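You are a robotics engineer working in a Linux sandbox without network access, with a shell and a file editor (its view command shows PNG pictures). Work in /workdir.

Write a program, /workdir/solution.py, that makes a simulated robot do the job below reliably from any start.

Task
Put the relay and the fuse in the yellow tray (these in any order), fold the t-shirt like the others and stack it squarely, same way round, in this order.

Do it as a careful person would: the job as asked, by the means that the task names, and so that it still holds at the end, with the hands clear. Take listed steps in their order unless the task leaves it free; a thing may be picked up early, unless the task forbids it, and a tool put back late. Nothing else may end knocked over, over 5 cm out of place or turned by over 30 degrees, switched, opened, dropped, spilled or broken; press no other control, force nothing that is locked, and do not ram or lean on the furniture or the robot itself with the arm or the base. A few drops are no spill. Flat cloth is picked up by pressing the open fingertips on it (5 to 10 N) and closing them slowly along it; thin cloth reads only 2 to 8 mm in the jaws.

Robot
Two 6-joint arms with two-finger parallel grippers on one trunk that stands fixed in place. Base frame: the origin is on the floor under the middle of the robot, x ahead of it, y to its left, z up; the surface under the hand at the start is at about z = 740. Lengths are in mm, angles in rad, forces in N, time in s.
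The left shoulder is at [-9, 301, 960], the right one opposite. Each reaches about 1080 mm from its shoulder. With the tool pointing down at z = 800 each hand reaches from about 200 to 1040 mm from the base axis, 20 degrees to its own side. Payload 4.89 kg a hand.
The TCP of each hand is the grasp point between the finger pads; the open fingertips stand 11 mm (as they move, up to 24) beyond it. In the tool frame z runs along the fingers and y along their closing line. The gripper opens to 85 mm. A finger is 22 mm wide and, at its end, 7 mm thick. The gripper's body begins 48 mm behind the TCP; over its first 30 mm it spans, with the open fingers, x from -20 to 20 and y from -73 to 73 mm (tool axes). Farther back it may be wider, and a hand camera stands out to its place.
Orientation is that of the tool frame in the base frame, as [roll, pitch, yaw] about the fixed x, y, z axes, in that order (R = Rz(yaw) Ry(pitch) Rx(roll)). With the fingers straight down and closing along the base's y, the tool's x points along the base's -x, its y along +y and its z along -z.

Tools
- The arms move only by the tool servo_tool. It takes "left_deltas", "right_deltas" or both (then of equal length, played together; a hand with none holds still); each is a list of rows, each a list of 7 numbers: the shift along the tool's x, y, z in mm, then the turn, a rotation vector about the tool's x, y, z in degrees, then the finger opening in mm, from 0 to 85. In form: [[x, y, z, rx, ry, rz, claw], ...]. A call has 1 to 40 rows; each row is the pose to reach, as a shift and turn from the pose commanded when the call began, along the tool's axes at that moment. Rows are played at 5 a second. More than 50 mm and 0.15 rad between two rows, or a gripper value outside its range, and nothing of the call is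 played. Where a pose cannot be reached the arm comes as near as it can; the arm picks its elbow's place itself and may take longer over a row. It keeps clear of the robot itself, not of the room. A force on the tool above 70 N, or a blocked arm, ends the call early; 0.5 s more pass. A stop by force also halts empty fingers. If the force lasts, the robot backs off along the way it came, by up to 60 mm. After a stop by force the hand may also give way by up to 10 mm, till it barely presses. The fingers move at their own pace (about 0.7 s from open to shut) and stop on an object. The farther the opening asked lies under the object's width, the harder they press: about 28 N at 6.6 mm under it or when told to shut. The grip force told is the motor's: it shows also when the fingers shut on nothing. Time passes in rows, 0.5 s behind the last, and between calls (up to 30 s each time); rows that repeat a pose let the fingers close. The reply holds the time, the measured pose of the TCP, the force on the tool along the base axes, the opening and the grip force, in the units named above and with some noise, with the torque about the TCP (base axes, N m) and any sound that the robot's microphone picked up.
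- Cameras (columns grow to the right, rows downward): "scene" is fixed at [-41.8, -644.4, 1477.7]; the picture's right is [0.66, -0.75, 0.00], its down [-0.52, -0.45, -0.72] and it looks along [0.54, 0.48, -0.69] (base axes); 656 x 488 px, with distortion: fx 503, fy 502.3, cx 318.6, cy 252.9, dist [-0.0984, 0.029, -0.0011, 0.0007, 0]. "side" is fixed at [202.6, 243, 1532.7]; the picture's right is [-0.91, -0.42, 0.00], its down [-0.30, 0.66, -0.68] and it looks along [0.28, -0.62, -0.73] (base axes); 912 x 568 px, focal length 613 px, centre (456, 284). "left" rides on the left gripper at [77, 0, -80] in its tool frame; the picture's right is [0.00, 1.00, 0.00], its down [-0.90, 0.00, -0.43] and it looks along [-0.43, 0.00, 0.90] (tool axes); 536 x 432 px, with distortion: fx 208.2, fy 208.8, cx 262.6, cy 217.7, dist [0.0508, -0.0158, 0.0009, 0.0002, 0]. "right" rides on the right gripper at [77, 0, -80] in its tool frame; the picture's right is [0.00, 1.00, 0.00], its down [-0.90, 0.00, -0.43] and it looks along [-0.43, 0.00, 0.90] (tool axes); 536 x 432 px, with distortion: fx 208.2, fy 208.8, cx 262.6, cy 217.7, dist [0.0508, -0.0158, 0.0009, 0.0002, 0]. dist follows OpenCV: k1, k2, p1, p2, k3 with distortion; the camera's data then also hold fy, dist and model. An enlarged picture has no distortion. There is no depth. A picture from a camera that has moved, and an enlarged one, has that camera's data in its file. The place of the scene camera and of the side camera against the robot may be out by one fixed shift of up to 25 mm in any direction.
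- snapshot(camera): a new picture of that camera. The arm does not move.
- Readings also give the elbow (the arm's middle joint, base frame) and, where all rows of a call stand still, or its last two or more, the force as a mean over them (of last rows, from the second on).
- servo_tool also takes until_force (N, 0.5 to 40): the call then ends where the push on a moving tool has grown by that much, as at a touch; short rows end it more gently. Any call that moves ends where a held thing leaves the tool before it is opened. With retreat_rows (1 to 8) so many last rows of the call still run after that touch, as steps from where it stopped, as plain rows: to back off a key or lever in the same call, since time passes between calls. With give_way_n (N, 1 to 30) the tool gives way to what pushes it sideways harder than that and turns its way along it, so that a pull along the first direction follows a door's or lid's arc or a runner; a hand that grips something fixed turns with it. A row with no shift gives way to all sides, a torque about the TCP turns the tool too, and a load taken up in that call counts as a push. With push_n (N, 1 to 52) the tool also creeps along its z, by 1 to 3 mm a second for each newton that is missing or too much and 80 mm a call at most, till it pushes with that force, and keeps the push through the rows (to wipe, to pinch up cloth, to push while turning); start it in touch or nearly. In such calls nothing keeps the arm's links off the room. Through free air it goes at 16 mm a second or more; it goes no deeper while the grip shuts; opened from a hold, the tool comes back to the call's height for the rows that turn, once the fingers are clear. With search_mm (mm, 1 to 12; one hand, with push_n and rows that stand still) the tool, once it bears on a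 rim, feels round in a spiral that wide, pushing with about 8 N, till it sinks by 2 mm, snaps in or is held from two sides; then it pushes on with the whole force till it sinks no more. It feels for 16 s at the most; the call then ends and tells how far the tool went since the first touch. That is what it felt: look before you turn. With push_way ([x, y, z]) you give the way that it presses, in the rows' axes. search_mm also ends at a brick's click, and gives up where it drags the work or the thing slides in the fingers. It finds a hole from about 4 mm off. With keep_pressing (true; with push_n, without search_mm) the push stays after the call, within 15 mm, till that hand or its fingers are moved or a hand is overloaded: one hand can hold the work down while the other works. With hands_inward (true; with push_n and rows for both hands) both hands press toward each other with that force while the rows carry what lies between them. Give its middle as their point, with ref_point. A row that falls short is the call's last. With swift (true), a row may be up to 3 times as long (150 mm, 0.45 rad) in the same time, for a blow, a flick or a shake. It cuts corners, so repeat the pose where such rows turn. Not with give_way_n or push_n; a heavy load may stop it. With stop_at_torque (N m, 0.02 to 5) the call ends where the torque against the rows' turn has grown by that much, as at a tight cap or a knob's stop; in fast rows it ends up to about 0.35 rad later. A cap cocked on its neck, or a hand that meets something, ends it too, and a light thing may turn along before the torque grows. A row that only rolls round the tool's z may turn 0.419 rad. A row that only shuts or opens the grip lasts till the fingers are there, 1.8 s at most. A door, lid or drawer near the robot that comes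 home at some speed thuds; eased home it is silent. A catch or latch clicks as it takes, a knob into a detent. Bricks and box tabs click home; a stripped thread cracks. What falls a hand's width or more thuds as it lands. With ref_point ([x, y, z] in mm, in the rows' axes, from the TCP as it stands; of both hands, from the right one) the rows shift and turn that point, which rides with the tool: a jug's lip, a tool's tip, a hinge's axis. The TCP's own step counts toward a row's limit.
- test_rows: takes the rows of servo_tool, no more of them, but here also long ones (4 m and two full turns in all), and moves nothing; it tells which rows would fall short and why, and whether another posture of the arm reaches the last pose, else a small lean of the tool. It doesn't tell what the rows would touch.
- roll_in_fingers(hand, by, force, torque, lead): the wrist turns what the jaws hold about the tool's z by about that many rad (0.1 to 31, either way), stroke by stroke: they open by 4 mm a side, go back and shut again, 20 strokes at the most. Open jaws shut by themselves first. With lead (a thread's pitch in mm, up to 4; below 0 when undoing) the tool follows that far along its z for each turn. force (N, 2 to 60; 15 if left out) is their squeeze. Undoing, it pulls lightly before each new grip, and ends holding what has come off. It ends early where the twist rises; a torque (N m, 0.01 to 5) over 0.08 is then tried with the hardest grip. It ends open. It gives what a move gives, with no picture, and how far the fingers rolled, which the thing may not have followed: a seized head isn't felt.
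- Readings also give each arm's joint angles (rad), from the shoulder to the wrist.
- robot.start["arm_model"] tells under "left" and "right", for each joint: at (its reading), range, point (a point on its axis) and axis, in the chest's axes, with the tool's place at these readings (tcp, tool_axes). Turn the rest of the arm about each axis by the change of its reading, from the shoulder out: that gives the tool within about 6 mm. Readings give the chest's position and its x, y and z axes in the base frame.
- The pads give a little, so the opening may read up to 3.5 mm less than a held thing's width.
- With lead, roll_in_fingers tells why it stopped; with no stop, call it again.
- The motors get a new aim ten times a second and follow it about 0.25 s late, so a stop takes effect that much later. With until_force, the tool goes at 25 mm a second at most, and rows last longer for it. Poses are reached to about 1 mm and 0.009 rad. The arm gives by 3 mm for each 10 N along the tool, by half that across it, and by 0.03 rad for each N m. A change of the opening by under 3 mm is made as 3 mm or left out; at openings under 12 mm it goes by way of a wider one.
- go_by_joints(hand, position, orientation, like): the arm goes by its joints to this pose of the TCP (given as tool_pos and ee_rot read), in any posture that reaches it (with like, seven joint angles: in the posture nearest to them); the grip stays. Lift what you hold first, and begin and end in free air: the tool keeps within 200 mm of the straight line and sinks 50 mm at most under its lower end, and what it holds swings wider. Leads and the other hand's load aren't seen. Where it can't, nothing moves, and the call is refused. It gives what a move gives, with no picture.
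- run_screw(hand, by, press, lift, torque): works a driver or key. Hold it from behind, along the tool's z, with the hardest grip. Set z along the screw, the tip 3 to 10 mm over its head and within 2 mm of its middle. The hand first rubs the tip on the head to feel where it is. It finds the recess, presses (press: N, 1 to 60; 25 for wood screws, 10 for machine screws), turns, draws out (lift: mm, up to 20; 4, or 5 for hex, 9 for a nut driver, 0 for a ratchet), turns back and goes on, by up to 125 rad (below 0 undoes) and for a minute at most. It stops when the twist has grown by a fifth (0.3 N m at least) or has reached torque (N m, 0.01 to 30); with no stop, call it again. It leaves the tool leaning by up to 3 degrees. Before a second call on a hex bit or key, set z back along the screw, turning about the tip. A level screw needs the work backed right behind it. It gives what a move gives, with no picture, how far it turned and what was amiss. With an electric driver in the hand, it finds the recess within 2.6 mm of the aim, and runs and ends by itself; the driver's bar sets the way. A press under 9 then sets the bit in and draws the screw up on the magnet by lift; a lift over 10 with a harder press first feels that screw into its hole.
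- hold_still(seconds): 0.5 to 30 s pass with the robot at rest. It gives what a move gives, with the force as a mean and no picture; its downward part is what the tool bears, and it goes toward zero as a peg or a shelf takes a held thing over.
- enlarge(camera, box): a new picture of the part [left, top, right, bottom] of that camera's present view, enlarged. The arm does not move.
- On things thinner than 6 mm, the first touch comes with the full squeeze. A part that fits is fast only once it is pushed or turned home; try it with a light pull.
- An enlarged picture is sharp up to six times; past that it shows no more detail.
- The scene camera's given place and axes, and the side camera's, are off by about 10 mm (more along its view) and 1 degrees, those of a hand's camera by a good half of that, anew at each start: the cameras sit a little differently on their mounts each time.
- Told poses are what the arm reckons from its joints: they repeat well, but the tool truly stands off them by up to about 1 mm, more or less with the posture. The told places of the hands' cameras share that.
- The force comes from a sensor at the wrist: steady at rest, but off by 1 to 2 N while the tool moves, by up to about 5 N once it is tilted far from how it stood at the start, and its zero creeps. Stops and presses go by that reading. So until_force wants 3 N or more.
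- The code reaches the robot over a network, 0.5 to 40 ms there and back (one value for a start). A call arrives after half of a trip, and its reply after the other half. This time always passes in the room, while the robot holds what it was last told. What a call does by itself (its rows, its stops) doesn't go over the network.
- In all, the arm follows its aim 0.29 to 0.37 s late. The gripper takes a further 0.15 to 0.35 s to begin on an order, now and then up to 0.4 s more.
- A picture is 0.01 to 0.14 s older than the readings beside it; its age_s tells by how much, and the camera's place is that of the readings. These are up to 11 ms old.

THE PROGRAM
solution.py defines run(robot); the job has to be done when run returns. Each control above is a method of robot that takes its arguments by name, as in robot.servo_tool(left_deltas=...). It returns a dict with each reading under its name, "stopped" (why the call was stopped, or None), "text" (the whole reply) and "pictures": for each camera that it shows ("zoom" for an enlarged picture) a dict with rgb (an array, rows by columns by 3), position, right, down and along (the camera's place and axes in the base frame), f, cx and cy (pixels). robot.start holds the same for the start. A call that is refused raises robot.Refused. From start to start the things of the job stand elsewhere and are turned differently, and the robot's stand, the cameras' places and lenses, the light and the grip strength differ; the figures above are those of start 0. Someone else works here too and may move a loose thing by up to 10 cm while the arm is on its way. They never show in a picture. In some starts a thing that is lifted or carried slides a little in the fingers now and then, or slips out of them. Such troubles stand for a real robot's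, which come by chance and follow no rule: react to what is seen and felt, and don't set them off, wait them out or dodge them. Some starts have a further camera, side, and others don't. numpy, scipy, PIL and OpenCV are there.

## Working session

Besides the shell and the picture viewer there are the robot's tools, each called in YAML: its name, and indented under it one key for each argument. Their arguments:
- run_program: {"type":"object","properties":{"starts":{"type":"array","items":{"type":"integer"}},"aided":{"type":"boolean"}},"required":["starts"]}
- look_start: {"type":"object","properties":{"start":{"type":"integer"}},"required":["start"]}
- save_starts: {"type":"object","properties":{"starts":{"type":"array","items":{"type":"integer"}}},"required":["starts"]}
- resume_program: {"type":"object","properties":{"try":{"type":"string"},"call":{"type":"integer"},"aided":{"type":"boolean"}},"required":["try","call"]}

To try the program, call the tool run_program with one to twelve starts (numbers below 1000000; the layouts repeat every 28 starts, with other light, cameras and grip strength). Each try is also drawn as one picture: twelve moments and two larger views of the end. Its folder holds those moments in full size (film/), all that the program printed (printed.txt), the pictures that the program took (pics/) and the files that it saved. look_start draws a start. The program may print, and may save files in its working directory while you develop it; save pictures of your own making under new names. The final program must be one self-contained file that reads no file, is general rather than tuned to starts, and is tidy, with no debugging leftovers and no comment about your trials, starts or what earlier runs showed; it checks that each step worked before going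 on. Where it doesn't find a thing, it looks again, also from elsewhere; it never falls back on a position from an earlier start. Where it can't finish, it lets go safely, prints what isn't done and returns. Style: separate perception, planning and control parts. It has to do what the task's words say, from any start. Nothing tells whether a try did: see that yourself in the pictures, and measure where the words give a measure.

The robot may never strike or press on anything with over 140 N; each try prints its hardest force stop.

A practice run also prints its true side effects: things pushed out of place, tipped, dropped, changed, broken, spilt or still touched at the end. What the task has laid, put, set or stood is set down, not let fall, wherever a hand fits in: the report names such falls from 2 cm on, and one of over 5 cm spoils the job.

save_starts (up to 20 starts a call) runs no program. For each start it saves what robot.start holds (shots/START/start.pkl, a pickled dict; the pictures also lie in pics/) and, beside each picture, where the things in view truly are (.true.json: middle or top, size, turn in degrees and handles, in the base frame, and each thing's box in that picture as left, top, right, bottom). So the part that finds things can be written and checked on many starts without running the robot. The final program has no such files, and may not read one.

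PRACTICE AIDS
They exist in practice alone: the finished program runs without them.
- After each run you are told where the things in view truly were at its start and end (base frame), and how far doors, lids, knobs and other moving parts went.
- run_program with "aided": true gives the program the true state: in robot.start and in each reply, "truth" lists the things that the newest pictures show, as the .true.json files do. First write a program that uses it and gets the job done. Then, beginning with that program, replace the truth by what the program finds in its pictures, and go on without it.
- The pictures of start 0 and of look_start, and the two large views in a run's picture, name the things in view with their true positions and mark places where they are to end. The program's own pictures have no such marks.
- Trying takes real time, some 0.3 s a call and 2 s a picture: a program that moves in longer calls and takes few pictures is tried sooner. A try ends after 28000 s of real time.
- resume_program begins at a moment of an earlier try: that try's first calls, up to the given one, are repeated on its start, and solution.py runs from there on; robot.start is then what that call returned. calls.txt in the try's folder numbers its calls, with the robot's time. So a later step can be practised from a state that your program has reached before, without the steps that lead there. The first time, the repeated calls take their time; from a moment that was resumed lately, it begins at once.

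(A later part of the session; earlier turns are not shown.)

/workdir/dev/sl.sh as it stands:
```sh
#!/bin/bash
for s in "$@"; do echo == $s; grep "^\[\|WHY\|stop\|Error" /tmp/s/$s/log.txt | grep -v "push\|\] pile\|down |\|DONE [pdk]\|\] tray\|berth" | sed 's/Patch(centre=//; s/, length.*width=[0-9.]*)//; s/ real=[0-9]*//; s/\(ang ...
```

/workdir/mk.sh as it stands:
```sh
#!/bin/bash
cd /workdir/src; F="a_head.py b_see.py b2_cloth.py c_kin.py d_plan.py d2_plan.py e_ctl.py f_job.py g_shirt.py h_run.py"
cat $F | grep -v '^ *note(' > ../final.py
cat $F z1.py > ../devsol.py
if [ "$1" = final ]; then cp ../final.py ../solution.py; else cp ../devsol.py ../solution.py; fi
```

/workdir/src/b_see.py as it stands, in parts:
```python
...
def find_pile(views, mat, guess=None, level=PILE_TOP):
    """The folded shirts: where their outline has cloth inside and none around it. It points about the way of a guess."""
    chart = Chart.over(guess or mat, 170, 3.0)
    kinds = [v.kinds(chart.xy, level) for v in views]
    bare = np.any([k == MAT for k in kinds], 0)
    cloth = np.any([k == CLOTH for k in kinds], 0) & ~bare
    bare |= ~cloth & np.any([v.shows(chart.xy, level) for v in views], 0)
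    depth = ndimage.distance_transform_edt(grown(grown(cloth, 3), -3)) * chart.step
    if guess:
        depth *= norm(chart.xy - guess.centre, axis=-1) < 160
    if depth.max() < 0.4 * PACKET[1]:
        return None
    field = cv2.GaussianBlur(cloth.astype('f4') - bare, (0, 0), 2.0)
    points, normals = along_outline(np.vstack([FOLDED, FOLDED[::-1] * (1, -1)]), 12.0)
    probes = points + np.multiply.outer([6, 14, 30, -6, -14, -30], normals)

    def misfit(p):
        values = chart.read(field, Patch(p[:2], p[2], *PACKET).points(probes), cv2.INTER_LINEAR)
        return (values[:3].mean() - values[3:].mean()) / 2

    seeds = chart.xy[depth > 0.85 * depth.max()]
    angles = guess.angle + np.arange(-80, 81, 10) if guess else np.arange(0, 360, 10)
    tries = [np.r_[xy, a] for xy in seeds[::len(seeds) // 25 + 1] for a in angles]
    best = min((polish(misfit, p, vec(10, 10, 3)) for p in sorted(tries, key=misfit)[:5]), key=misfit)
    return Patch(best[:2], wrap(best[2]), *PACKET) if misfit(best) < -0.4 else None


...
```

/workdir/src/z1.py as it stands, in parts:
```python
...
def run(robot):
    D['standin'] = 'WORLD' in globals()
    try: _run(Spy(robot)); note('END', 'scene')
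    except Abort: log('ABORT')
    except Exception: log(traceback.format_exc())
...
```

```bash
cd /workdir && head -12 /tmp/s/5/log.txt | cut -c1-150; sed -i 's/if misfit(best) < -0.4 else None/if misfit(best) < (-0.45 if guess else -0.62) else None/' src/b_see.py; sed -i "s/^    D\['standin'\] = 'WORLD' in globals()/&\n    if D['standin']: globals()['FOLDED'] = np.array([(186., 143), (-186, 143)])/" src/z1.py; ./mk.sh; timeout 200 python3 sim/run.py solution.py 5,4 Lg=24 film=3 init=hem | cut -c1-250; head -3 /tmp/s/5/log.txt | cut -c1-150; dev/sl.sh 5 4 | cut -c1-150 | grep -A9 "stack \|==" | grep -v "^--" | tail -42
```

```text
mat Patch(centre=array([ 590., -155.]), angle=0.0, length=np.float64(710.0), width=np.float64(1200.0)) 
tray Patch(centre=array([409.5, 229. ]), angle=-44.422611236572266, length=171.93881225585938, width=131.22213745117188) 
pile Patch(centre=array([619.7, -34.7]), angle=np.float64(103.12282341270651), length=372.0, width=286.0)
[#6 t=3.6 real=4] DONE the whole job |
[#6 t=3.6 real=4] DONE putting the relay and the fuse in the tray |
[#11 t=6.7 real=6] berth Patch(centre=([435., 515.]), angle=0.0, length=173.03424072265625, width=132.7185821533203) |
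[#14 t=12.9 real=11] tray held | L 457 272 773 -44 0 0 F0,-1,-0 g2.5
[#15 t=16.1 real=13] tray set | L 435 578 773 0 0 0 F0,0,0 g2.5
[#19 t=20.4 real=16] tray Patch(centre=([435. , 515.4]), angle=-0.03336334228515625, length=174.732177734375, width=133.6807098388672) |
[#19 t=20.4 real=16] DONE setting the tray aside |
home Patch(centre=array([624.2, -36.7]), angle=np.float64(99.50057150457496), length=372.0, width=286.0)
[#26 t=25.5 real=24] push [27 15] -> Patch(centre=([ 486.8, -192.2]), angle=(180.028230468975), length=372.0, width=286.0) |
5: {ok: False, home: [-4.0, 3.0, -1.0], edges: [-2.0, -14.0, 41.0, -1.0], top: 60, fill: 0.86, front: True, neck: [161.0, -1.0], tray: [True, True], tray_off: [-0.0, -0.0, 0.0], t: 204, awake: 154, clear: 42} real 97 [] 
4: {ok: False, home: [2.0, 0.0, 1.0], edges: [13.0, -11.0, 39.0, 13.0], top: 59, fill: 0.85, front: True, neck: [173.0, -44.0], tray: [True, True], tray_off: [1.0, -0.0, -360.0], t: 194, awake: 147, clear: 36} real 98 [(42.9, cloth on reel), (48.9, c
mat Patch(centre=array([ 590., -155.]), angle=0.0, length=np.float64(710.0), width=np.float64(1200.0)) 
tray Patch(centre=array([409.5, 229. ]), angle=-44.422611236572266, length=171.93881225585938, width=131.22213745117188) 
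pile Patch(centre=array([ 481.4, -536. ]), angle=np.float64(8.54404495550915), length=372.0, width=286.0)
[#29 t=27.0] face True 0 [0. 0.] |
[#29 t=27.0] side 558 |
[#29 t=27.0] slope 68 room 54 |
[#32 t=33.1] shut | L 646 337 767 90 0 0 g8.0 R 620 -220 767 90 0 0 g8.0
 stop 34 force
[#34 t=39.7] hung2 -0.5 558 586 | L 217 335 1341 89 0 -0 g8.0 R 181 -250 1341 89 -0 0 g8.0
[#67 t=107.6] stack 47 {'right': ([445.6, 101.1, 762.5, 90.4, -0. , 0. , 44. ]), 'left': ([444. , 332.6, 762.5, 90.4, -0. , 0. , 44. ])} |
[#71 t=114.2] shut | L 466 333 766 90 -0 0 g16.0 R 468 101 766 90 -0 0 g16.0
[#76 t=121.8] shut | L 466 333 766 90 -0 0 g16.0 R 474 107 766 90 -0 0 g14.0
[#81 t=129.4] shut | L 466 333 766 90 -0 0 g16.0 R 474 95 766 90 -0 0 g12.0
[#86 t=137.0] shut | L 466 333 766 90 -0 0 g16.0 R 474 101 766 90 -0 0 g16.0
[#88 t=141.4] hung2 None 232 232 | L 551 -233 1344 109 26 -25 g16.0 R 643 -460 1349 109 0 0 g16.0
[#89 t=145.5] laid | L 512 -261 826 109 28 11 g16.0 R 594 -478 826 109 28 11 g16.0
[#93 t=153.1] stacked [ 6.4 44.9 -4.1 2.7] bulge 4 neck [0. 0.] crease 0.000 |
[#93 t=153.1] TROUBLE cloth sticks out of the stack |
[#94 t=155.7] NOT DONE folding and stacking the shirt: it does not come to lie neatly |
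[#108 t=185.4] strain 7 |
[#108 t=185.4] DONE folding and stacking the shirt |
[#120 t=204.0] END |
== 4
[#6 t=3.7] DONE the whole job |
[#19 t=19.3] DONE setting the tray aside |
[#28 t=26.1] collar 0.83 309015 ([ 509.6, -409.7]), angle=(90.1862921718417) |
[#29 t=26.1] face True 0 [0. 0.] |
[#29 t=26.1] side 559 |
[#29 t=26.1] slope 68 room 50 |
[#33 t=33.0] shut | L 704 229 767 -90 0 -0 g4.0 R 677 -329 765 90 -0 0 g8.0
 stop 35 force
[#35 t=39.3] hung2 0.0 559 591 | L 253 243 1341 -91 0 -0 g4.0 R 219 -347 1341 89 -5 -0 g8.0
[#65 t=99.8] stack 41 {'right': ([502.8, 15.7, 762.5, -86.6, 0. , -0. , 44. ]), 'left': ([490. , 231.4, 762.5, -86.6, 0. , -0. , 44. ])} |
[#69 t=107.2] shut | L 512 233 766 -87 0 -0 g16.0 R 525 17 766 -87 0 -0 g16.0
[#74 t=114.8] shut | L 512 233 766 -87 0 -0 g16.0 R 530 23 766 -87 0 -0 g16.0
[#79 t=122.4] shut | L 512 233 766 -87 0 -0 g16.0 R 531 11 766 -87 0 -0 g16.0
[#84 t=130.0] shut | L 512 233 766 -87 0 -0 g16.0 R 531 17 766 -87 0 -0 g12.0
[#86 t=134.2] hung2 None 216 216 | L 489 -227 1346 -82 21 -22 g16.0 R 533 -448 1349 -82 0 0 g12.0
[#87 t=138.3] laid | L 446 -244 826 -82 30 5 g16.0 R 486 -459 827 -82 19 10 g12.0
[#91 t=142.4] stacked [15.5 29. 0.5 15. ] bulge 5 neck [0. 0.] crease 0.000 |
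[#91 t=142.4] TROUBLE cloth sticks out of the stack |
[#92 t=145.0] NOT DONE folding and stacking the shirt: it does not come to lie neatly |
[#106 t=176.7] strain 14 |
[#106 t=176.7] DONE folding and stacking the shirt |
[#118 t=194.1] END |
```

```bash
cd /workdir && ./mk.sh && rm -rf src_v8 && cp -r src src_v8 && grep -n "TIME =" solution.py
```

```text
1778:    HEAP, OPEN, FOLD, TIME = 95000.0, 185000.0, 358.0, 560.0
2160:    def stop(s, *a): Shirt.TIME = 0; raise Trouble('stop')
2176:    Shirt.TIME = 330; run(robot)
```

run_program:
  starts: [112,113,114,115,116,117,120,121,124,125,126,127]

```text
start 112: the program ran to its end; ended at 418 s after 252 calls; force stops 0; side effects: none; picture: runs/022_start112/film.png
truly, at the start (base frame, mm): relay middle [383.0, -77.0, 758.0], turned -53.0 degrees; yellow tray top [540.0, -45.0, 744.0], turned -90.0 degrees; fuse middle [370.0, -205.0, 765.0], turned -26.0 degrees; orange t-shirt middle [533.0, -529.0, 785.0], its own corners (two of the hem, then the upper outer ends) [[536.0, -517.0, 795.0], [447.0, -535.0, 741.0], [512.0, -513.0, 741.0], [527.0, -654.0, 741.0]], the middle of its top edge [526.0, -567.0, 744.0], 13% lying open; yellow tray middle [540.0, -45.0, 755.0], turned -90.0 degrees; black plug middle [465.0, 193.0, 746.0], turned -90.0 degrees; blue plug middle [425.0, 205.0, 746.0], turned -90.0 degrees; brown plug middle [385.0, 205.0, 746.0], turned -90.0 degrees; green plug middle [345.0, 193.0, 746.0], turned -90.0 degrees; grey plug middle [305.0, 181.0, 746.0], turned -90.0 degrees
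truly, at the end (base frame, mm): relay middle [581.0, -43.0, 762.0], turned 0.0 degrees; yellow tray top [541.0, -45.0, 744.0], turned -90.0 degrees; fuse middle [505.0, -44.0, 769.0], turned 27.0 degrees; orange t-shirt middle [517.0, -862.0, 791.0], its own corners (two of the hem, then the upper outer ends) [[661.0, -815.0, 781.0], [637.0, -911.0, 781.0], [576.0, -832.0, 794.0], [573.0, -910.0, 780.0]], the middle of its top edge [695.0, -865.0, 781.0], 28% lying open; yellow tray middle [541.0, -45.0, 755.0], turned -90.0 degrees; black plug middle [465.0, 193.0, 746.0], turned -90.0 degrees; blue plug middle [425.0, 205.0, 746.0], turned -90.0 degrees; wire reel middle [850.0, -15.0, 763.0], turned -90.0 degrees; link knob middle [582.0, 330.0, 830.0], turned to -45.0 degrees (shut -45.0, open 45.0); brown plug middle [385.0, 205.0, 746.0], turned -90.0 degrees; green plug middle [345.0, 193.0, 746.0], turned -90.0 degrees; grey plug middle [305.0, 181.0, 746.0], turned -90.0 degrees
truly, parts that move: link knob turns from -45 (shut) to 45 (open) degrees: -45 at the start, -45 to -45 on the way, -45 at the end

start 113: the program ran to its end; ended at 370 s after 227 calls; force stops 0; side effects: none; picture: runs/022_start113/film.png
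truly, at the start (base frame, mm): relay middle [390.0, -70.0, 758.0], turned 150.0 degrees; yellow tray top [540.0, -45.0, 744.0], turned -90.0 degrees; fuse middle [502.0, -245.0, 765.0], turned -29.0 degrees; orange t-shirt middle [562.0, -547.0, 785.0], its own corners (two of the hem, then the upper outer ends) [[562.0, -535.0, 795.0], [481.0, -577.0, 741.0], [537.0, -538.0, 741.0], [592.0, -669.0, 741.0]], the middle of its top edge [567.0, -585.0, 744.0], 13% lying open; yellow tray middle [540.0, -45.0, 755.0], turned -90.0 degrees; black plug middle [465.0, 193.0, 746.0], turned -90.0 degrees; wire reel middle [850.0, -15.0, 763.0], turned -90.0 degrees; blue plug middle [425.0, 205.0, 746.0], turned -90.0 degrees; brown plug middle [385.0, 205.0, 746.0], turned -90.0 degrees; link knob middle [582.0, 330.0, 830.0], turned to -45.0 degrees (shut -45.0, open 45.0)
truly, at the end (base frame, mm): relay middle [580.0, -48.0, 762.0], turned 176.0 degrees; yellow tray top [538.0, -46.0, 744.0], turned -90.0 degrees; fuse middle [503.0, -46.0, 769.0], turned -36.0 degrees; orange t-shirt middle [486.0, -892.0, 792.0], its own corners (two of the hem, then the upper outer ends) [[619.0, -853.0, 781.0], [610.0, -952.0, 781.0], [543.0, -856.0, 798.0], [507.0, -924.0, 785.0]], the middle of its top edge [660.0, -920.0, 780.0], 28% lying open; yellow tray middle [538.0, -46.0, 755.0], turned -90.0 degrees; black plug middle [465.0, 193.0, 746.0], turned -90.0 degrees; blue plug middle [425.0, 205.0, 746.0], turned -90.0 degrees; wire reel middle [850.0, -15.0, 763.0], turned -90.0 degrees; link knob middle [582.0, 330.0, 830.0], turned to -45.0 degrees (shut -45.0, open 45.0); brown plug middle [385.0, 205.0, 746.0], turned -90.0 degrees; green plug middle [345.0, 193.0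, 746.0], turned -90.0 degrees; grey plug middle [305.0, 181.0, 746.0], turned -90.0 degrees
truly, parts that move: link knob turns from -45 (shut) to 45 (open) degrees: -45 at the start, -45 to -45 on the way, -45 at the end
The shirt needs another try: the shirt does not lie smooth.
Not done: folding and stacking the shirt, as it does not come to lie neatly.

start 114: the program ran to its end; ended at 312 s after 194 calls; force stops 0; side effects: none; picture: runs/022_start114/film.png
truly, at the start (base frame, mm): relay middle [602.0, 146.0, 758.0], turned 168.0 degrees; yellow tray top [790.0, 205.0, 744.0], turned -90.0 degrees; fuse middle [657.0, -46.0, 765.0], turned -28.0 degrees; orange t-shirt middle [885.0, -199.0, 785.0], its own corners (two of the hem, then the upper outer ends) [[889.0, -187.0, 795.0], [798.0, -194.0, 741.0], [865.0, -180.0, 741.0], [862.0, -322.0, 741.0]], the middle of its top edge [873.0, -236.0, 744.0], 13% lying open; yellow tray middle [790.0, 205.0, 755.0], turned -90.0 degrees; black plug middle [715.0, 443.0, 746.0], turned -90.0 degrees; green plug middle [595.0, 443.0, 746.0], turned -90.0 degrees; blue plug middle [675.0, 455.0, 746.0], turned -90.0 degrees; brown plug middle [635.0, 455.0, 746.0], turned -90.0 degrees; grey plug middle [555.0, 431.0, 746.0], turned -90.0 degrees; folded orange t-shirt middle [712.0, -662.0, 769.0], turned -92.0 degrees; folded orange t-shirt middle [729.0, -662.0, 749.0], turned -95.0 degrees; link knob middle [832.0, 580.0, 830.0], turned to -45.0 degrees (shut -45.0, open 45.0)
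truly, at the end (base frame, mm): relay middle [829.0, 212.0, 762.0], turned 179.0 degrees; yellow tray top [790.0, 211.0, 744.0], turned -90.0 degrees; fuse middle [756.0, 212.0, 769.0], turned 0.0 degrees; orange t-shirt middle [703.0, -664.0, 791.0], its own corners (two of the hem, then the upper outer ends) [[835.0, -627.0, 781.0], [846.0, -697.0, 781.0], [760.0, -615.0, 788.0], [730.0, -721.0, 780.0]], the middle of its top edge [881.0, -677.0, 781.0], 28% lying open; yellow tray middle [790.0, 211.0, 755.0], turned -90.0 degrees; black plug middle [715.0, 443.0, 746.0], turned -90.0 degrees; blue plug middle [675.0, 455.0, 746.0], turned -90.0 degrees; folded orange t-shirt middle [711.0, -665.0, 769.0], turned -93.0 degrees; wire reel middle [1100.0, 235.0, 763.0], turned -90.0 degrees; brown plug middle [635.0, 455.0, 746.0], turned -90.0 degrees; folded orange t-shirt middle [721.0, -667.0, 749.0], turned -94.0 degrees; link knob middle [832.0, 580.0, 830.0], turned to -45.0 degrees (shut -45.0, open 45.0); green plug middle [595.0, 443.0, 746.0], turned -90.0 degrees; grey plug middle [555.0, 431.0, 746.0], turned -90.0 degrees
truly, parts that move: link knob turns from -45 (shut) to 45 (open) degrees: -45 at the start, -45 to -45 on the way, -45 at the end

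start 115: the program ran to its end; ended at 377 s after 231 calls; force stops 0; side effects: none; picture: runs/022_start115/film.png
truly, at the start (base frame, mm): relay middle [652.0, 81.0, 758.0], turned -57.0 degrees; yellow tray top [890.0, 255.0, 744.0], turned -90.0 degrees; fuse middle [642.0, 184.0, 765.0], turned -98.0 degrees; orange t-shirt middle [956.0, -98.0, 785.0], its own corners (two of the hem, then the upper outer ends) [[954.0, -86.0, 795.0], [876.0, -132.0, 741.0], [930.0, -90.0, 741.0], [991.0, -218.0, 741.0]], the middle of its top edge [962.0, -136.0, 744.0], 13% lying open; grey plug middle [655.0, 481.0, 746.0], turned -90.0 degrees; green plug middle [695.0, 493.0, 746.0], turned -90.0 degrees; brown plug middle [735.0, 505.0, 746.0], turned -90.0 degrees
truly, at the end (base frame, mm): relay middle [926.0, 252.0, 762.0], turned 0.0 degrees; yellow tray top [890.0, 254.0, 744.0], turned -90.0 degrees; fuse middle [847.0, 253.0, 769.0], turned -88.0 degrees; orange t-shirt middle [790.0, -657.0, 795.0], its own corners (two of the hem, then the upper outer ends) [[892.0, -696.0, 781.0], [918.0, -714.0, 784.0], [842.0, -612.0, 799.0], [836.0, -724.0, 780.0]], the middle of its top edge [977.0, -676.0, 781.0], 27% lying open; yellow tray middle [890.0, 254.0, 755.0], turned -90.0 degrees; black plug middle [815.0, 493.0, 746.0], turned -90.0 degrees; blue plug middle [775.0, 505.0, 746.0], turned -90.0 degrees; folded orange t-shirt middle [805.0, -667.0, 769.0], turned -93.0 degrees; brown plug middle [735.0, 505.0, 746.0], turned -90.0 degrees; green plug middle [695.0, 493.0, 746.0], turned -90.0 degrees; folded orange t-shirt middle [816.0, -671.0, 749.0], turned -95.0 degrees; wire reel middle [1200.0, 285.0, 763.0], turned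 -90.0 degrees; grey plug middle [655.0, 481.0, 746.0], turned -90.0 degrees; link knob middle [932.0, 630.0, 830.0], turned to -45.0 degrees (shut -45.0, open 45.0)
truly, parts that move: link knob turns from -45 (shut) to 45 (open) degrees: -45 at the start, -45 to -45 on the way, -45 at the end

start 116: the program ran to its end; ended at 567 s after 346 calls; force stops 0; side effects: none; picture: runs/022_start116/film.png
truly, at the start (base frame, mm): relay middle [396.0, 43.0, 758.0], turned -90.0 degrees; yellow tray top [481.0, 185.0, 744.0], turned 95.0 degrees; fuse middle [353.0, -103.0, 765.0], turned 104.0 degrees; orange t-shirt middle [611.0, -171.0, 785.0], its own corners (two of the hem, then the upper outer ends) [[606.0, -160.0, 795.0], [546.0, -228.0, 741.0], [584.0, -171.0, 741.0], [682.0, -275.0, 741.0]], the middle of its top edge [629.0, -206.0, 744.0], 13% lying open; yellow tray middle [481.0, 185.0, 755.0], turned 95.0 degrees; wire reel middle [900.0, 235.0, 763.0], turned -90.0 degrees; black plug middle [515.0, 443.0, 746.0], turned -90.0 degrees
truly, at the end (base frame, mm): relay middle [512.0, 189.0, 762.0], turned 5.0 degrees; yellow tray top [481.0, 186.0, 744.0], turned 96.0 degrees; fuse middle [446.0, 183.0, 769.0], turned 158.0 degrees; orange t-shirt middle [562.0, -701.0, 792.0], its own corners (two of the hem, then the upper outer ends) [[682.0, -682.0, 781.0], [714.0, -754.0, 781.0], [611.0, -669.0, 788.0], [624.0, -752.0, 780.0]], the middle of its top edge [738.0, -688.0, 781.0], 28% lying open; yellow tray middle [481.0, 186.0, 755.0], turned 96.0 degrees; black plug middle [515.0, 443.0, 746.0], turned -90.0 degrees; folded orange t-shirt middle [565.0, -693.0, 769.0], turned -87.0 degrees; blue plug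 middle [475.0, 455.0, 746.0], turned -90.0 degrees; green plug middle [395.0, 443.0, 746.0], turned -90.0 degrees; brown plug middle [435.0, 455.0, 746.0], turned -90.0 degrees; grey plug middle [355.0, 431.0, 746.0], turned -90.0 degrees
truly, parts that move: link knob turns from -45 (shut) to 45 (open) degrees: -45 at the start, -45 to -45 on the way, -45 at the end

start 117: the program ran to its end; ended at 431 s after 259 calls; force stops 0; side effects: none; picture: runs/022_start117/film.png
truly, at the start (base frame, mm): relay middle [417.0, 399.0, 758.0], turned 98.0 degrees; yellow tray top [416.0, 224.0, 744.0], turned 46.0 degrees; fuse middle [263.0, 252.0, 765.0], turned 157.0 degrees; orange t-shirt middle [618.0, -68.0, 785.0], its own corners (two of the hem, then the upper outer ends) [[619.0, -56.0, 795.0], [533.0, -83.0, 741.0], [595.0, -54.0, 741.0], [626.0, -193.0, 741.0]], the middle of its top edge [616.0, -106.0, 744.0], 13% lying open; link knob middle [582.0, 730.0, 830.0], turned to -45.0 degrees (shut -45.0, open 45.0); black plug middle [465.0, 593.0, 746.0], turned -90.0 degrees; blue plug middle [425.0, 605.0, 746.0], turned -90.0 degrees; brown plug middle [385.0, 605.0, 746.0], turned -90.0 degrees; green plug middle [345.0, 593.0, 746.0], turned -90.0 degrees; wire reel middle [850.0, 385.0, 763.0], turned -90.0 degrees
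truly, at the end (base frame, mm): relay middle [441.0, 198.0, 762.0], turned -45.0 degrees; yellow tray top [417.0, 227.0, 744.0], turned 45.0 degrees; fuse middle [392.0, 250.0, 769.0], turned -69.0 degrees; orange t-shirt middle [483.0, -544.0, 791.0], its own corners (two of the hem, then the upper outer ends) [[611.0, -489.0, 781.0], [636.0, -547.0, 781.0], [521.0, -485.0, 788.0], [547.0, -593.0, 780.0]], the middle of its top edge [657.0, -515.0, 781.0], 28% lying open; yellow tray middle [417.0, 227.0, 755.0], turned 45.0 degrees
truly, parts that move: link knob turns from -45 (shut) to 45 (open) degrees: -45 at the start, -45 to -45 on the way, -45 at the end
Trying again: the fuse is no longer where it was.

start 120: the program ran to its end; ended at 346 s after 210 calls; force stops 0; side effects: none; picture: runs/022_start120/film.png
truly, at the start (base frame, mm): relay middle [580.0, 264.0, 758.0], turned -17.0 degrees; yellow tray top [550.0, 429.0, 744.0], turned 88.0 degrees; fuse middle [433.0, 370.0, 765.0], turned 85.0 degrees; orange t-shirt middle [746.0, 94.0, 785.0], its own corners (two of the hem, then the upper outer ends) [[741.0, 105.0, 795.0], [678.0, 40.0, 741.0], [719.0, 95.0, 741.0], [811.0, -13.0, 741.0]], the middle of its top edge [762.0, 59.0, 744.0], 13% lying open; yellow tray middle [550.0, 429.0, 755.0], turned 88.0 degrees; grey plug middle [455.0, 731.0, 746.0], turned -90.0 degrees; green plug middle [495.0, 743.0, 746.0], turned -90.0 degrees; brown plug middle [535.0, 755.0, 746.0], turned -90.0 degrees; blue plug middle [575.0, 755.0, 746.0], turned -90.0 degrees; black plug middle [615.0, 743.0, 746.0], turned -90.0 degrees
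truly, at the end (base frame, mm): relay middle [588.0, 422.0, 762.0], turned -2.0 degrees; yellow tray top [550.0, 429.0, 744.0], turned 88.0 degrees; fuse middle [515.0, 429.0, 769.0], turned 85.0 degrees; orange t-shirt middle [598.0, -373.0, 792.0], its own corners (two of the hem, then the upper outer ends) [[768.0, -339.0, 785.0], [714.0, -431.0, 781.0], [631.0, -338.0, 792.0], [620.0, -414.0, 780.0]], the middle of its top edge [781.0, -387.0, 782.0], 28% lying open; yellow tray middle [550.0, 429.0, 755.0], turned 88.0 degrees; folded orange t-shirt middle [608.0, -369.0, 769.0], turned -95.0 degrees; folded orange t-shirt middle [618.0, -376.0, 749.0], turned -96.0 degrees; grey plug middle [455.0, 731.0, 746.0], turned -90.0 degrees; black plug middle [615.0, 743.0, 746.0], turned -90.0 degrees; green plug middle [495.0, 743.0, 746.0], turned -90.0 degrees; blue plug middle [575.0, 755.0, 746.0], turned -90.0 degrees; brown plug middle [535.0, 755.0, 746.0], turned -90.0 degrees

start 121: the program ran to its end; ended at 466 s after 276 calls; force stops 1, the hardest at 70 N; side effects: none; picture: runs/022_start121/film.png
truly, at the start (base frame, mm): relay middle [662.0, -80.0, 758.0], turned 82.0 degrees; yellow tray top [745.0, 166.0, 744.0], turned 6.0 degrees; fuse middle [596.0, 100.0, 765.0], turned 51.0 degrees; orange t-shirt middle [826.0, -227.0, 785.0], its own corners (two of the hem, then the upper outer ends) [[824.0, -215.0, 795.0], [748.0, -264.0, 741.0], [800.0, -220.0, 741.0], [866.0, -346.0, 741.0]], the middle of its top edge [834.0, -265.0, 744.0], 13% lying open; yellow tray middle [745.0, 166.0, 755.0], turned 6.0 degrees; grey plug middle [605.0, 481.0, 746.0], turned -90.0 degrees
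truly, at the end (base frame, mm): relay middle [747.0, 126.0, 762.0], turned 96.0 degrees; yellow tray top [743.0, 164.0, 744.0], turned 6.0 degrees; fuse middle [735.0, 197.0, 769.0], turned -15.0 degrees; orange t-shirt middle [787.0, -645.0, 795.0], its own corners (two of the hem, then the upper outer ends) [[907.0, -612.0, 782.0], [888.0, -627.0, 788.0], [828.0, -612.0, 791.0], [818.0, -705.0, 785.0]], the middle of its top edge [978.0, -651.0, 781.0], 28% lying open; yellow tray middle [743.0, 164.0, 755.0], turned 6.0 degrees; folded orange t-shirt middle [809.0, -638.0, 769.0], turned -86.0 degrees; folded orange t-shirt middle [816.0, -633.0, 749.0], turned -86.0 degrees; black plug middle [765.0, 493.0, 746.0], turned -90.0 degrees
truly, parts that move: link knob turns from -45 (shut) to 45 (open) degrees: -45 at the start, -45 to -45 on the way, -45 at the end
The shirt needs another try: a move was cut short: stopped in row 9 (left hand): the force on the tool passed its limit at 70 N (the readings are from after the stop); the commanded pose is now the measured one.
The shirt needs another try: a move was cut short: stopped in row 10 (left hand): the held thing left the tool; the commanded pose is now the measured one.

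start 124: the program ran to its end; ended at 570 s after 338 calls; force stops 0; side effects: none; picture: runs/022_start124/film.png
truly, at the start (base frame, mm): relay middle [581.0, 163.0, 758.0], turned 116.0 degrees; yellow tray top [790.0, 255.0, 744.0], turned -90.0 degrees; fuse middle [651.0, 127.0, 765.0], turned -135.0 degrees; orange t-shirt middle [878.0, -174.0, 785.0], its own corners (two of the hem, then the upper outer ends) [[879.0, -162.0, 795.0], [793.0, -189.0, 741.0], [855.0, -161.0, 741.0], [885.0, -300.0, 741.0]], the middle of its top edge [875.0, -213.0, 744.0], 13% lying open; yellow tray middle [790.0, 255.0, 755.0], turned -90.0 degrees; grey plug middle [555.0, 481.0, 746.0], turned -90.0 degrees; green plug middle [595.0, 493.0, 746.0], turned -90.0 degrees; brown plug middle [635.0, 505.0, 746.0], turned -90.0 degrees
truly, at the end (base frame, mm): relay middle [827.0, 255.0, 762.0], turned -177.0 degrees; yellow tray top [794.0, 255.0, 744.0], turned -90.0 degrees; fuse middle [754.0, 254.0, 769.0], turned -114.0 degrees; orange t-shirt middle [727.0, -560.0, 792.0], its own corners (two of the hem, then the upper outer ends) [[880.0, -560.0, 781.0], [857.0, -649.0, 791.0], [778.0, -554.0, 801.0], [766.0, -626.0, 780.0]], the middle of its top edge [893.0, -610.0, 781.0], 28% lying open; yellow tray middle [794.0, 255.0, 755.0], turned -90.0 degrees; black plug middle [715.0, 493.0, 746.0], turned -90.0 degrees; blue plug middle [675.0, 505.0, 746.0], turned -90.0 degrees; wire reel middle [1100.0, 285.0, 763.0], turned -90.0 degrees; brown plug middle [635.0, 505.0, 746.0], turned -90.0 degrees; green plug middle [595.0, 493.0, 746.0], turned -90.0 degrees; link knob middle [832.0, 630.0, 830.0], turned to -45.0 degrees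 (shut -45.0, open 45.0); grey plug middle [555.0, 481.0, 746.0], turned -90.0 degrees
truly, parts that move: link knob turns from -45 (shut) to 45 (open) degrees: -45 at the start, -45 to -45 on the way, -45 at the end
The shirt needs another try: a move was cut short: stopped in row 12 (right hand): the held thing left the tool; the commanded pose is now the measured one.

start 125: the program ran to its end; ended at 467 s after 283 calls; force stops 0; side effects: none; picture: runs/022_start125/film.png
truly, at the start (base frame, mm): relay middle [636.0, 82.0, 758.0], turned -123.0 degrees; yellow tray top [607.0, 403.0, 744.0], turned -173.0 degrees; fuse middle [776.0, 85.0, 765.0], turned 151.0 degrees; orange t-shirt middle [840.0, -154.0, 785.0], its own corners (two of the hem, then the upper outer ends) [[842.0, -142.0, 795.0], [754.0, -160.0, 741.0], [818.0, -138.0, 741.0], [834.0, -278.0, 741.0]], the middle of its top edge [833.0, -192.0, 744.0], 13% lying open; yellow tray middle [607.0, 403.0, 755.0], turned -173.0 degrees; black plug middle [715.0, 593.0, 746.0], turned -90.0 degrees; green plug middle [595.0, 593.0, 746.0], turned -90.0 degrees; grey plug middle [555.0, 581.0, 746.0], turned -90.0 degrees; blue plug middle [675.0, 605.0, 746.0], turned -90.0 degrees; brown plug middle [635.0, 605.0, 746.0], turned -90.0 degrees; link knob middle [832.0, 730.0, 830.0], turned to -45.0 degrees (shut -45.0, open 45.0); folded orange t-shirt middle [764.0, -447.0, 769.0], turned -85.0 degrees
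truly, at the end (base frame, mm): relay middle [605.0, 364.0, 762.0], turned -83.0 degrees; yellow tray top [606.0, 399.0, 744.0], turned -172.0 degrees; fuse middle [601.0, 436.0, 769.0], turned -93.0 degrees; orange t-shirt middle [754.0, -453.0, 792.0], its own corners (two of the hem, then the upper outer ends) [[879.0, -438.0, 781.0], [916.0, -497.0, 783.0], [775.0, -445.0, 788.0], [819.0, -514.0, 780.0]], the middle of its top edge [930.0, -449.0, 781.0], 27% lying open; yellow tray middle [606.0, 399.0, 755.0], turned -172.0 degrees; grey plug middle [555.0, 581.0, 746.0], turned -90.0 degrees; green plug middle [595.0, 593.0, 746.0], turned -90.0 degrees; brown plug middle [635.0, 605.0, 746.0], turned -90.0 degrees; blue plug middle [675.0, 605.0, 746.0], turned -90.0 degrees; black plug middle [715.0, 593.0, 746.0], turned -90.0 degrees; link knob middle [832.0, 730.0, 830.0], turned to -45.0 degrees (shut -45.0, open 45.0)
truly, parts that move: link knob turns from -45 (shut) to 45 (open) degrees: -45 at the start, -45 to -45 on the way, -45 at the end

start 126: the program ran to its end; ended at 372 s after 232 calls; force stops 0; side effects: none; picture: runs/022_start126/film.png
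truly, at the start (base frame, mm): relay middle [697.0, 132.0, 758.0], turned 111.0 degrees; yellow tray top [556.0, 292.0, 744.0], turned -61.0 degrees; fuse middle [632.0, -24.0, 765.0], turned -115.0 degrees; orange t-shirt middle [834.0, -137.0, 785.0], its own corners (two of the hem, then the upper outer ends) [[829.0, -126.0, 795.0], [767.0, -193.0, 741.0], [807.0, -137.0, 741.0], [902.0, -242.0, 741.0]], the middle of its top edge [850.0, -172.0, 744.0], 13% lying open; folded orange t-shirt middle [659.0, -561.0, 769.0], turned -90.0 degrees; folded orange t-shirt middle [676.0, -558.0, 749.0], turned -93.0 degrees; yellow tray middle [556.0, 292.0, 755.0], turned -61.0 degrees; grey plug middle [505.0, 481.0, 746.0], turned -90.0 degrees; green plug middle [545.0, 493.0, 746.0], turned -90.0 degrees; brown plug middle [585.0, 505.0, 746.0], turned -90.0 degrees; blue plug middle [625.0, 505.0, 746.0], turned -90.0 degrees; black plug middle [665.0, 493.0, 746.0], turned -90.0 degrees
truly, at the end (base frame, mm): relay middle [590.0, 312.0, 762.0], turned -151.0 degrees; yellow tray top [556.0, 295.0, 744.0], turned -61.0 degrees; fuse middle [525.0, 277.0, 769.0], turned -59.0 degrees; orange t-shirt middle [656.0, -564.0, 792.0], its own corners (two of the hem, then the upper outer ends) [[780.0, -573.0, 781.0], [786.0, -649.0, 781.0], [703.0, -545.0, 789.0], [725.0, -618.0, 780.0]], the middle of its top edge [830.0, -559.0, 781.0], 28% lying open; yellow tray middle [556.0, 295.0, 755.0], turned -61.0 degrees; grey plug middle [505.0, 481.0, 746.0], turned -90.0 degrees; green plug middle [545.0, 493.0, 746.0], turned -90.0 degrees; brown plug middle [585.0, 505.0, 746.0], turned -90.0 degrees; blue plug middle [625.0, 505.0, 746.0], turned -90.0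 degrees; black plug middle [665.0, 493.0, 746.0], turned -90.0 degrees; link knob middle [782.0, 630.0, 830.0], turned to -45.0 degrees (shut -45.0, open 45.0)
truly, parts that move: link knob turns from -45 (shut) to 45 (open) degrees: -45 at the start, -45 to -45 on the way, -45 at the end

start 127: the program ran to its end; ended at 360 s after 220 calls; force stops 0; side effects: none; picture: runs/022_start127/film.png
truly, at the start (base frame, mm): relay middle [281.0, 80.0, 758.0], turned -112.0 degrees; yellow tray top [490.0, 105.0, 744.0], turned -90.0 degrees; fuse middle [427.0, -60.0, 765.0], turned 65.0 degrees; orange t-shirt middle [493.0, -344.0, 785.0], its own corners (two of the hem, then the upper outer ends) [[493.0, -332.0, 795.0], [410.0, -368.0, 741.0], [469.0, -333.0, 741.0], [513.0, -469.0, 741.0]], the middle of its top edge [494.0, -383.0, 744.0], 13% lying open; yellow tray middle [490.0, 105.0, 755.0], turned -90.0 degrees
truly, at the end (base frame, mm): relay middle [527.0, 110.0, 762.0], turned -179.0 degrees; yellow tray top [490.0, 110.0, 744.0], turned -90.0 degrees; fuse middle [452.0, 107.0, 769.0], turned 105.0 degrees; orange t-shirt middle [412.0, -743.0, 792.0], its own corners (two of the hem, then the upper outer ends) [[565.0, -694.0, 781.0], [521.0, -781.0, 793.0], [456.0, -697.0, 792.0], [446.0, -784.0, 787.0]], the middle of its top edge [586.0, -780.0, 781.0], 28% lying open; yellow tray middle [490.0, 110.0, 755.0], turned -90.0 degrees; black plug middle [415.0, 343.0, 746.0], turned -90.0 degrees; folded orange t-shirt middle [415.0, -737.0, 769.0], turned -95.0 degrees; blue plug middle [375.0, 355.0, 746.0], turned -90.0 degrees; wire reel middle [800.0, 135.0, 763.0], turned -90.0 degrees; folded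 orange t-shirt middle [429.0, -744.0, 749.0], turned -96.0 degrees; brown plug middle [335.0, 355.0, 746.0], turned -90.0 degrees; link knob middle [532.0, 480.0, 830.0], turned to -45.0 degrees (shut -45.0, open 45.0); green plug middle [295.0, 343.0, 746.0], turned -90.0 degrees; grey plug middle [255.0, 331.0, 746.0], turned -90.0 degrees
truly, parts that move: link knob turns from -45 (shut) to 45 (open) degrees: -45 at the start, -45 to -45 on the way, -45 at the end
```

```bash
cd /workdir; ls; ls runs | tail -30; cat dev/pk.py; cat dev/ends.py
```

```text
dev
devsol.py
final.py
mk.sh
pics
runs
shots
sim
solution.py
src
src_v1
src_v2
src_v3
src_v4
src_v5
src_v6
src_v7
src_v8
start0
view
020_start0
020_start20
020_start21
020_start4
020_start7
020_start9
021_start100
021_start101
021_start102
021_start103
021_start104
021_start105
021_start106
021_start107
021_start108
021_start109
021_start110
021_start111
022_start112
022_start113
022_start114
022_start115
022_start116
022_start117
022_start120
022_start121
022_start124
022_start125
022_start126
022_start127
import sys,time; sys.path.insert(0,'/workdir/dev')
from ds import *
def packets(runs):
    for run in runs:
        S=shots(run); L=open(run+'/log.txt').read().split('\n'); M=[]
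        def mv(p):
            p=pic(p)
            if 'dist' in p:
                e=View(p).mount_error()
                if e is not None: M.append(e)
            return View(p,np.median(M or [np.zeros(4)],0))
        for i,l in enumerate(L):
            if l.startswith('mat '): mat=patch(l)
            if l.startswith('home '): P=patch(l); pn=None
            m=re.match(r'\[#(\d+) [^\]]*\] (.*)',l)
            if not m: continue
            n,t=int(m[1]),m[2]
            if t.startswith('pile P'): P=patch(t); pn=n
            if t.startswith('strain'): pn=n
            if t.startswith('shut'): sh=t
            if t.startswith('stacked'):
                Q=find_pile([mv(S[pn])],mat,P); zs=[k for k,p in S.items() if n-3<=k<=n and 'zoom' in p]
                if not zs: continue
                z=zs[-1]; tr=None
                if L[i+1].strip().startswith('~'): tr=np.array([[float(x) for x in w.split(',')] for w in L[i+1].split()[1:6]])
                yield dict(name=run.split('/')[-1][1:].replace('_start',':')+'#%d'%n,pile=Q,view=mv(S[z-1]),close=mv(S[z]),mat=mat,truth=tr,shut=sh)
def top(v,P,level,s=1.25,h=(230,190)):
    g=Chart((-h[0],-h[1]),h,s).xy[::-1,::-1]; im=np.clip(sample(v.rgb,*v.project(P.points(g),level))*.9,0,255).astype('u1')[...,::-1].copy()
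    return im,(lambda xy:np.round((vec(*h)-P.local(xy))/s)[...,::-1].astype('i4'))
def text(im,t,y):
    cv2.putText(im,t,(3,y),0,.45,(0,0,0),3); cv2.putText(im,t,(3,y),0,.45,(255,255,255),1)
if __name__=='__main__':
    D=list(packets(sorted(glob.glob('/workdir/runs/01[89]_*')+glob.glob('/workdir/runs/02*')))); print(len(D))
    pickle.dump([{k:(v.__dict__ if isinstance(v,View) else tuple(v) if isinstance(v,Patch) else v) for k,v in d.items()} for d in D],open('/workdir/dev/pk.pkl','wb'))
import sys,re,glob,os
sys.path.insert(0,'/workdir/dev')
from t_end import *
def shots(run):
    calls=[l.split() for l in open(run+'/calls.txt')]
    P=sorted(f for f in glob.glob(run+'/pics/*.png') if not os.path.basename(f).startswith('000'))
    return dict(zip([int(c[0]) for c in calls if c[3] in('snapshot','enlarge')],P))
ims=[]
for s in sys.argv[2:]:
    run='/workdir/runs/%s_start%s'%(sys.argv[1],s); S=shots(run); L=open(run+'/log.txt').read().split('\n'); F=None; P=None
    for i,l in enumerate(L):
        m=re.match(r'\[#(\d+) [^\]]*\] (.*)',l)
        if not m: continue
        n,t=int(m[1]),m[2]
        f=re.search(r'Patch\(centre=\(\[(.*?)\]\), angle=\(?([-\d.]+)',t)
        def loc(F):
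            if not L[i+1].strip().startswith('~'): return ''
            c=np.array([[float(x) for x in w.split(',')] for w in L[i+1].split()[1:6]]); return ' '.join('%.0f,%.0f'%tuple(p) for p in F.local(c[:,:2]))
        if t.startswith('flat?'): flat=t[:90]
        if t.startswith('pile P'): P=Patch(vec(*map(float,f[1].split(','))),float(f[2]),372,286)
        if t.startswith('tucked'): F=Patch(vec(*map(float,f[1].split(','))),float(f[2]),0,0); tk=t[t.index('width=0)')+9:]+loc(F)
        if t.startswith('shut'): sh=t
        if t.startswith('stacked'):
            if 'pile truth' in L[i+2]: c=eval(L[i+2].split('truth')[1])[0]; P=Patch(vec(*c[0]),c[1],372,286)
            print(s,flat,'\n  ',tk,'\n  ',sh,'\n  ',t[:70],loc(Patch(P.point(186,0),P.angle+180,0,0)))
            z=[p for k,p in S.items() if n-3<=k<=n and 'zoom' in p][-1]; im=top(z,P,PILE_TOP+14,m=60)[:,:406]; im=im.copy(); cv2.putText(im,'%s #%d'%(s,n),(4,16),0,.6,(0,0,0),2); ims.append(im)
while len(ims)%4: ims.append(ims[0]*0)
cv2.imwrite('/workdir/view/a.jpg',np.vstack([np.hstack(ims[i:i+4]) for i in range(0,len(ims),4)]))
```

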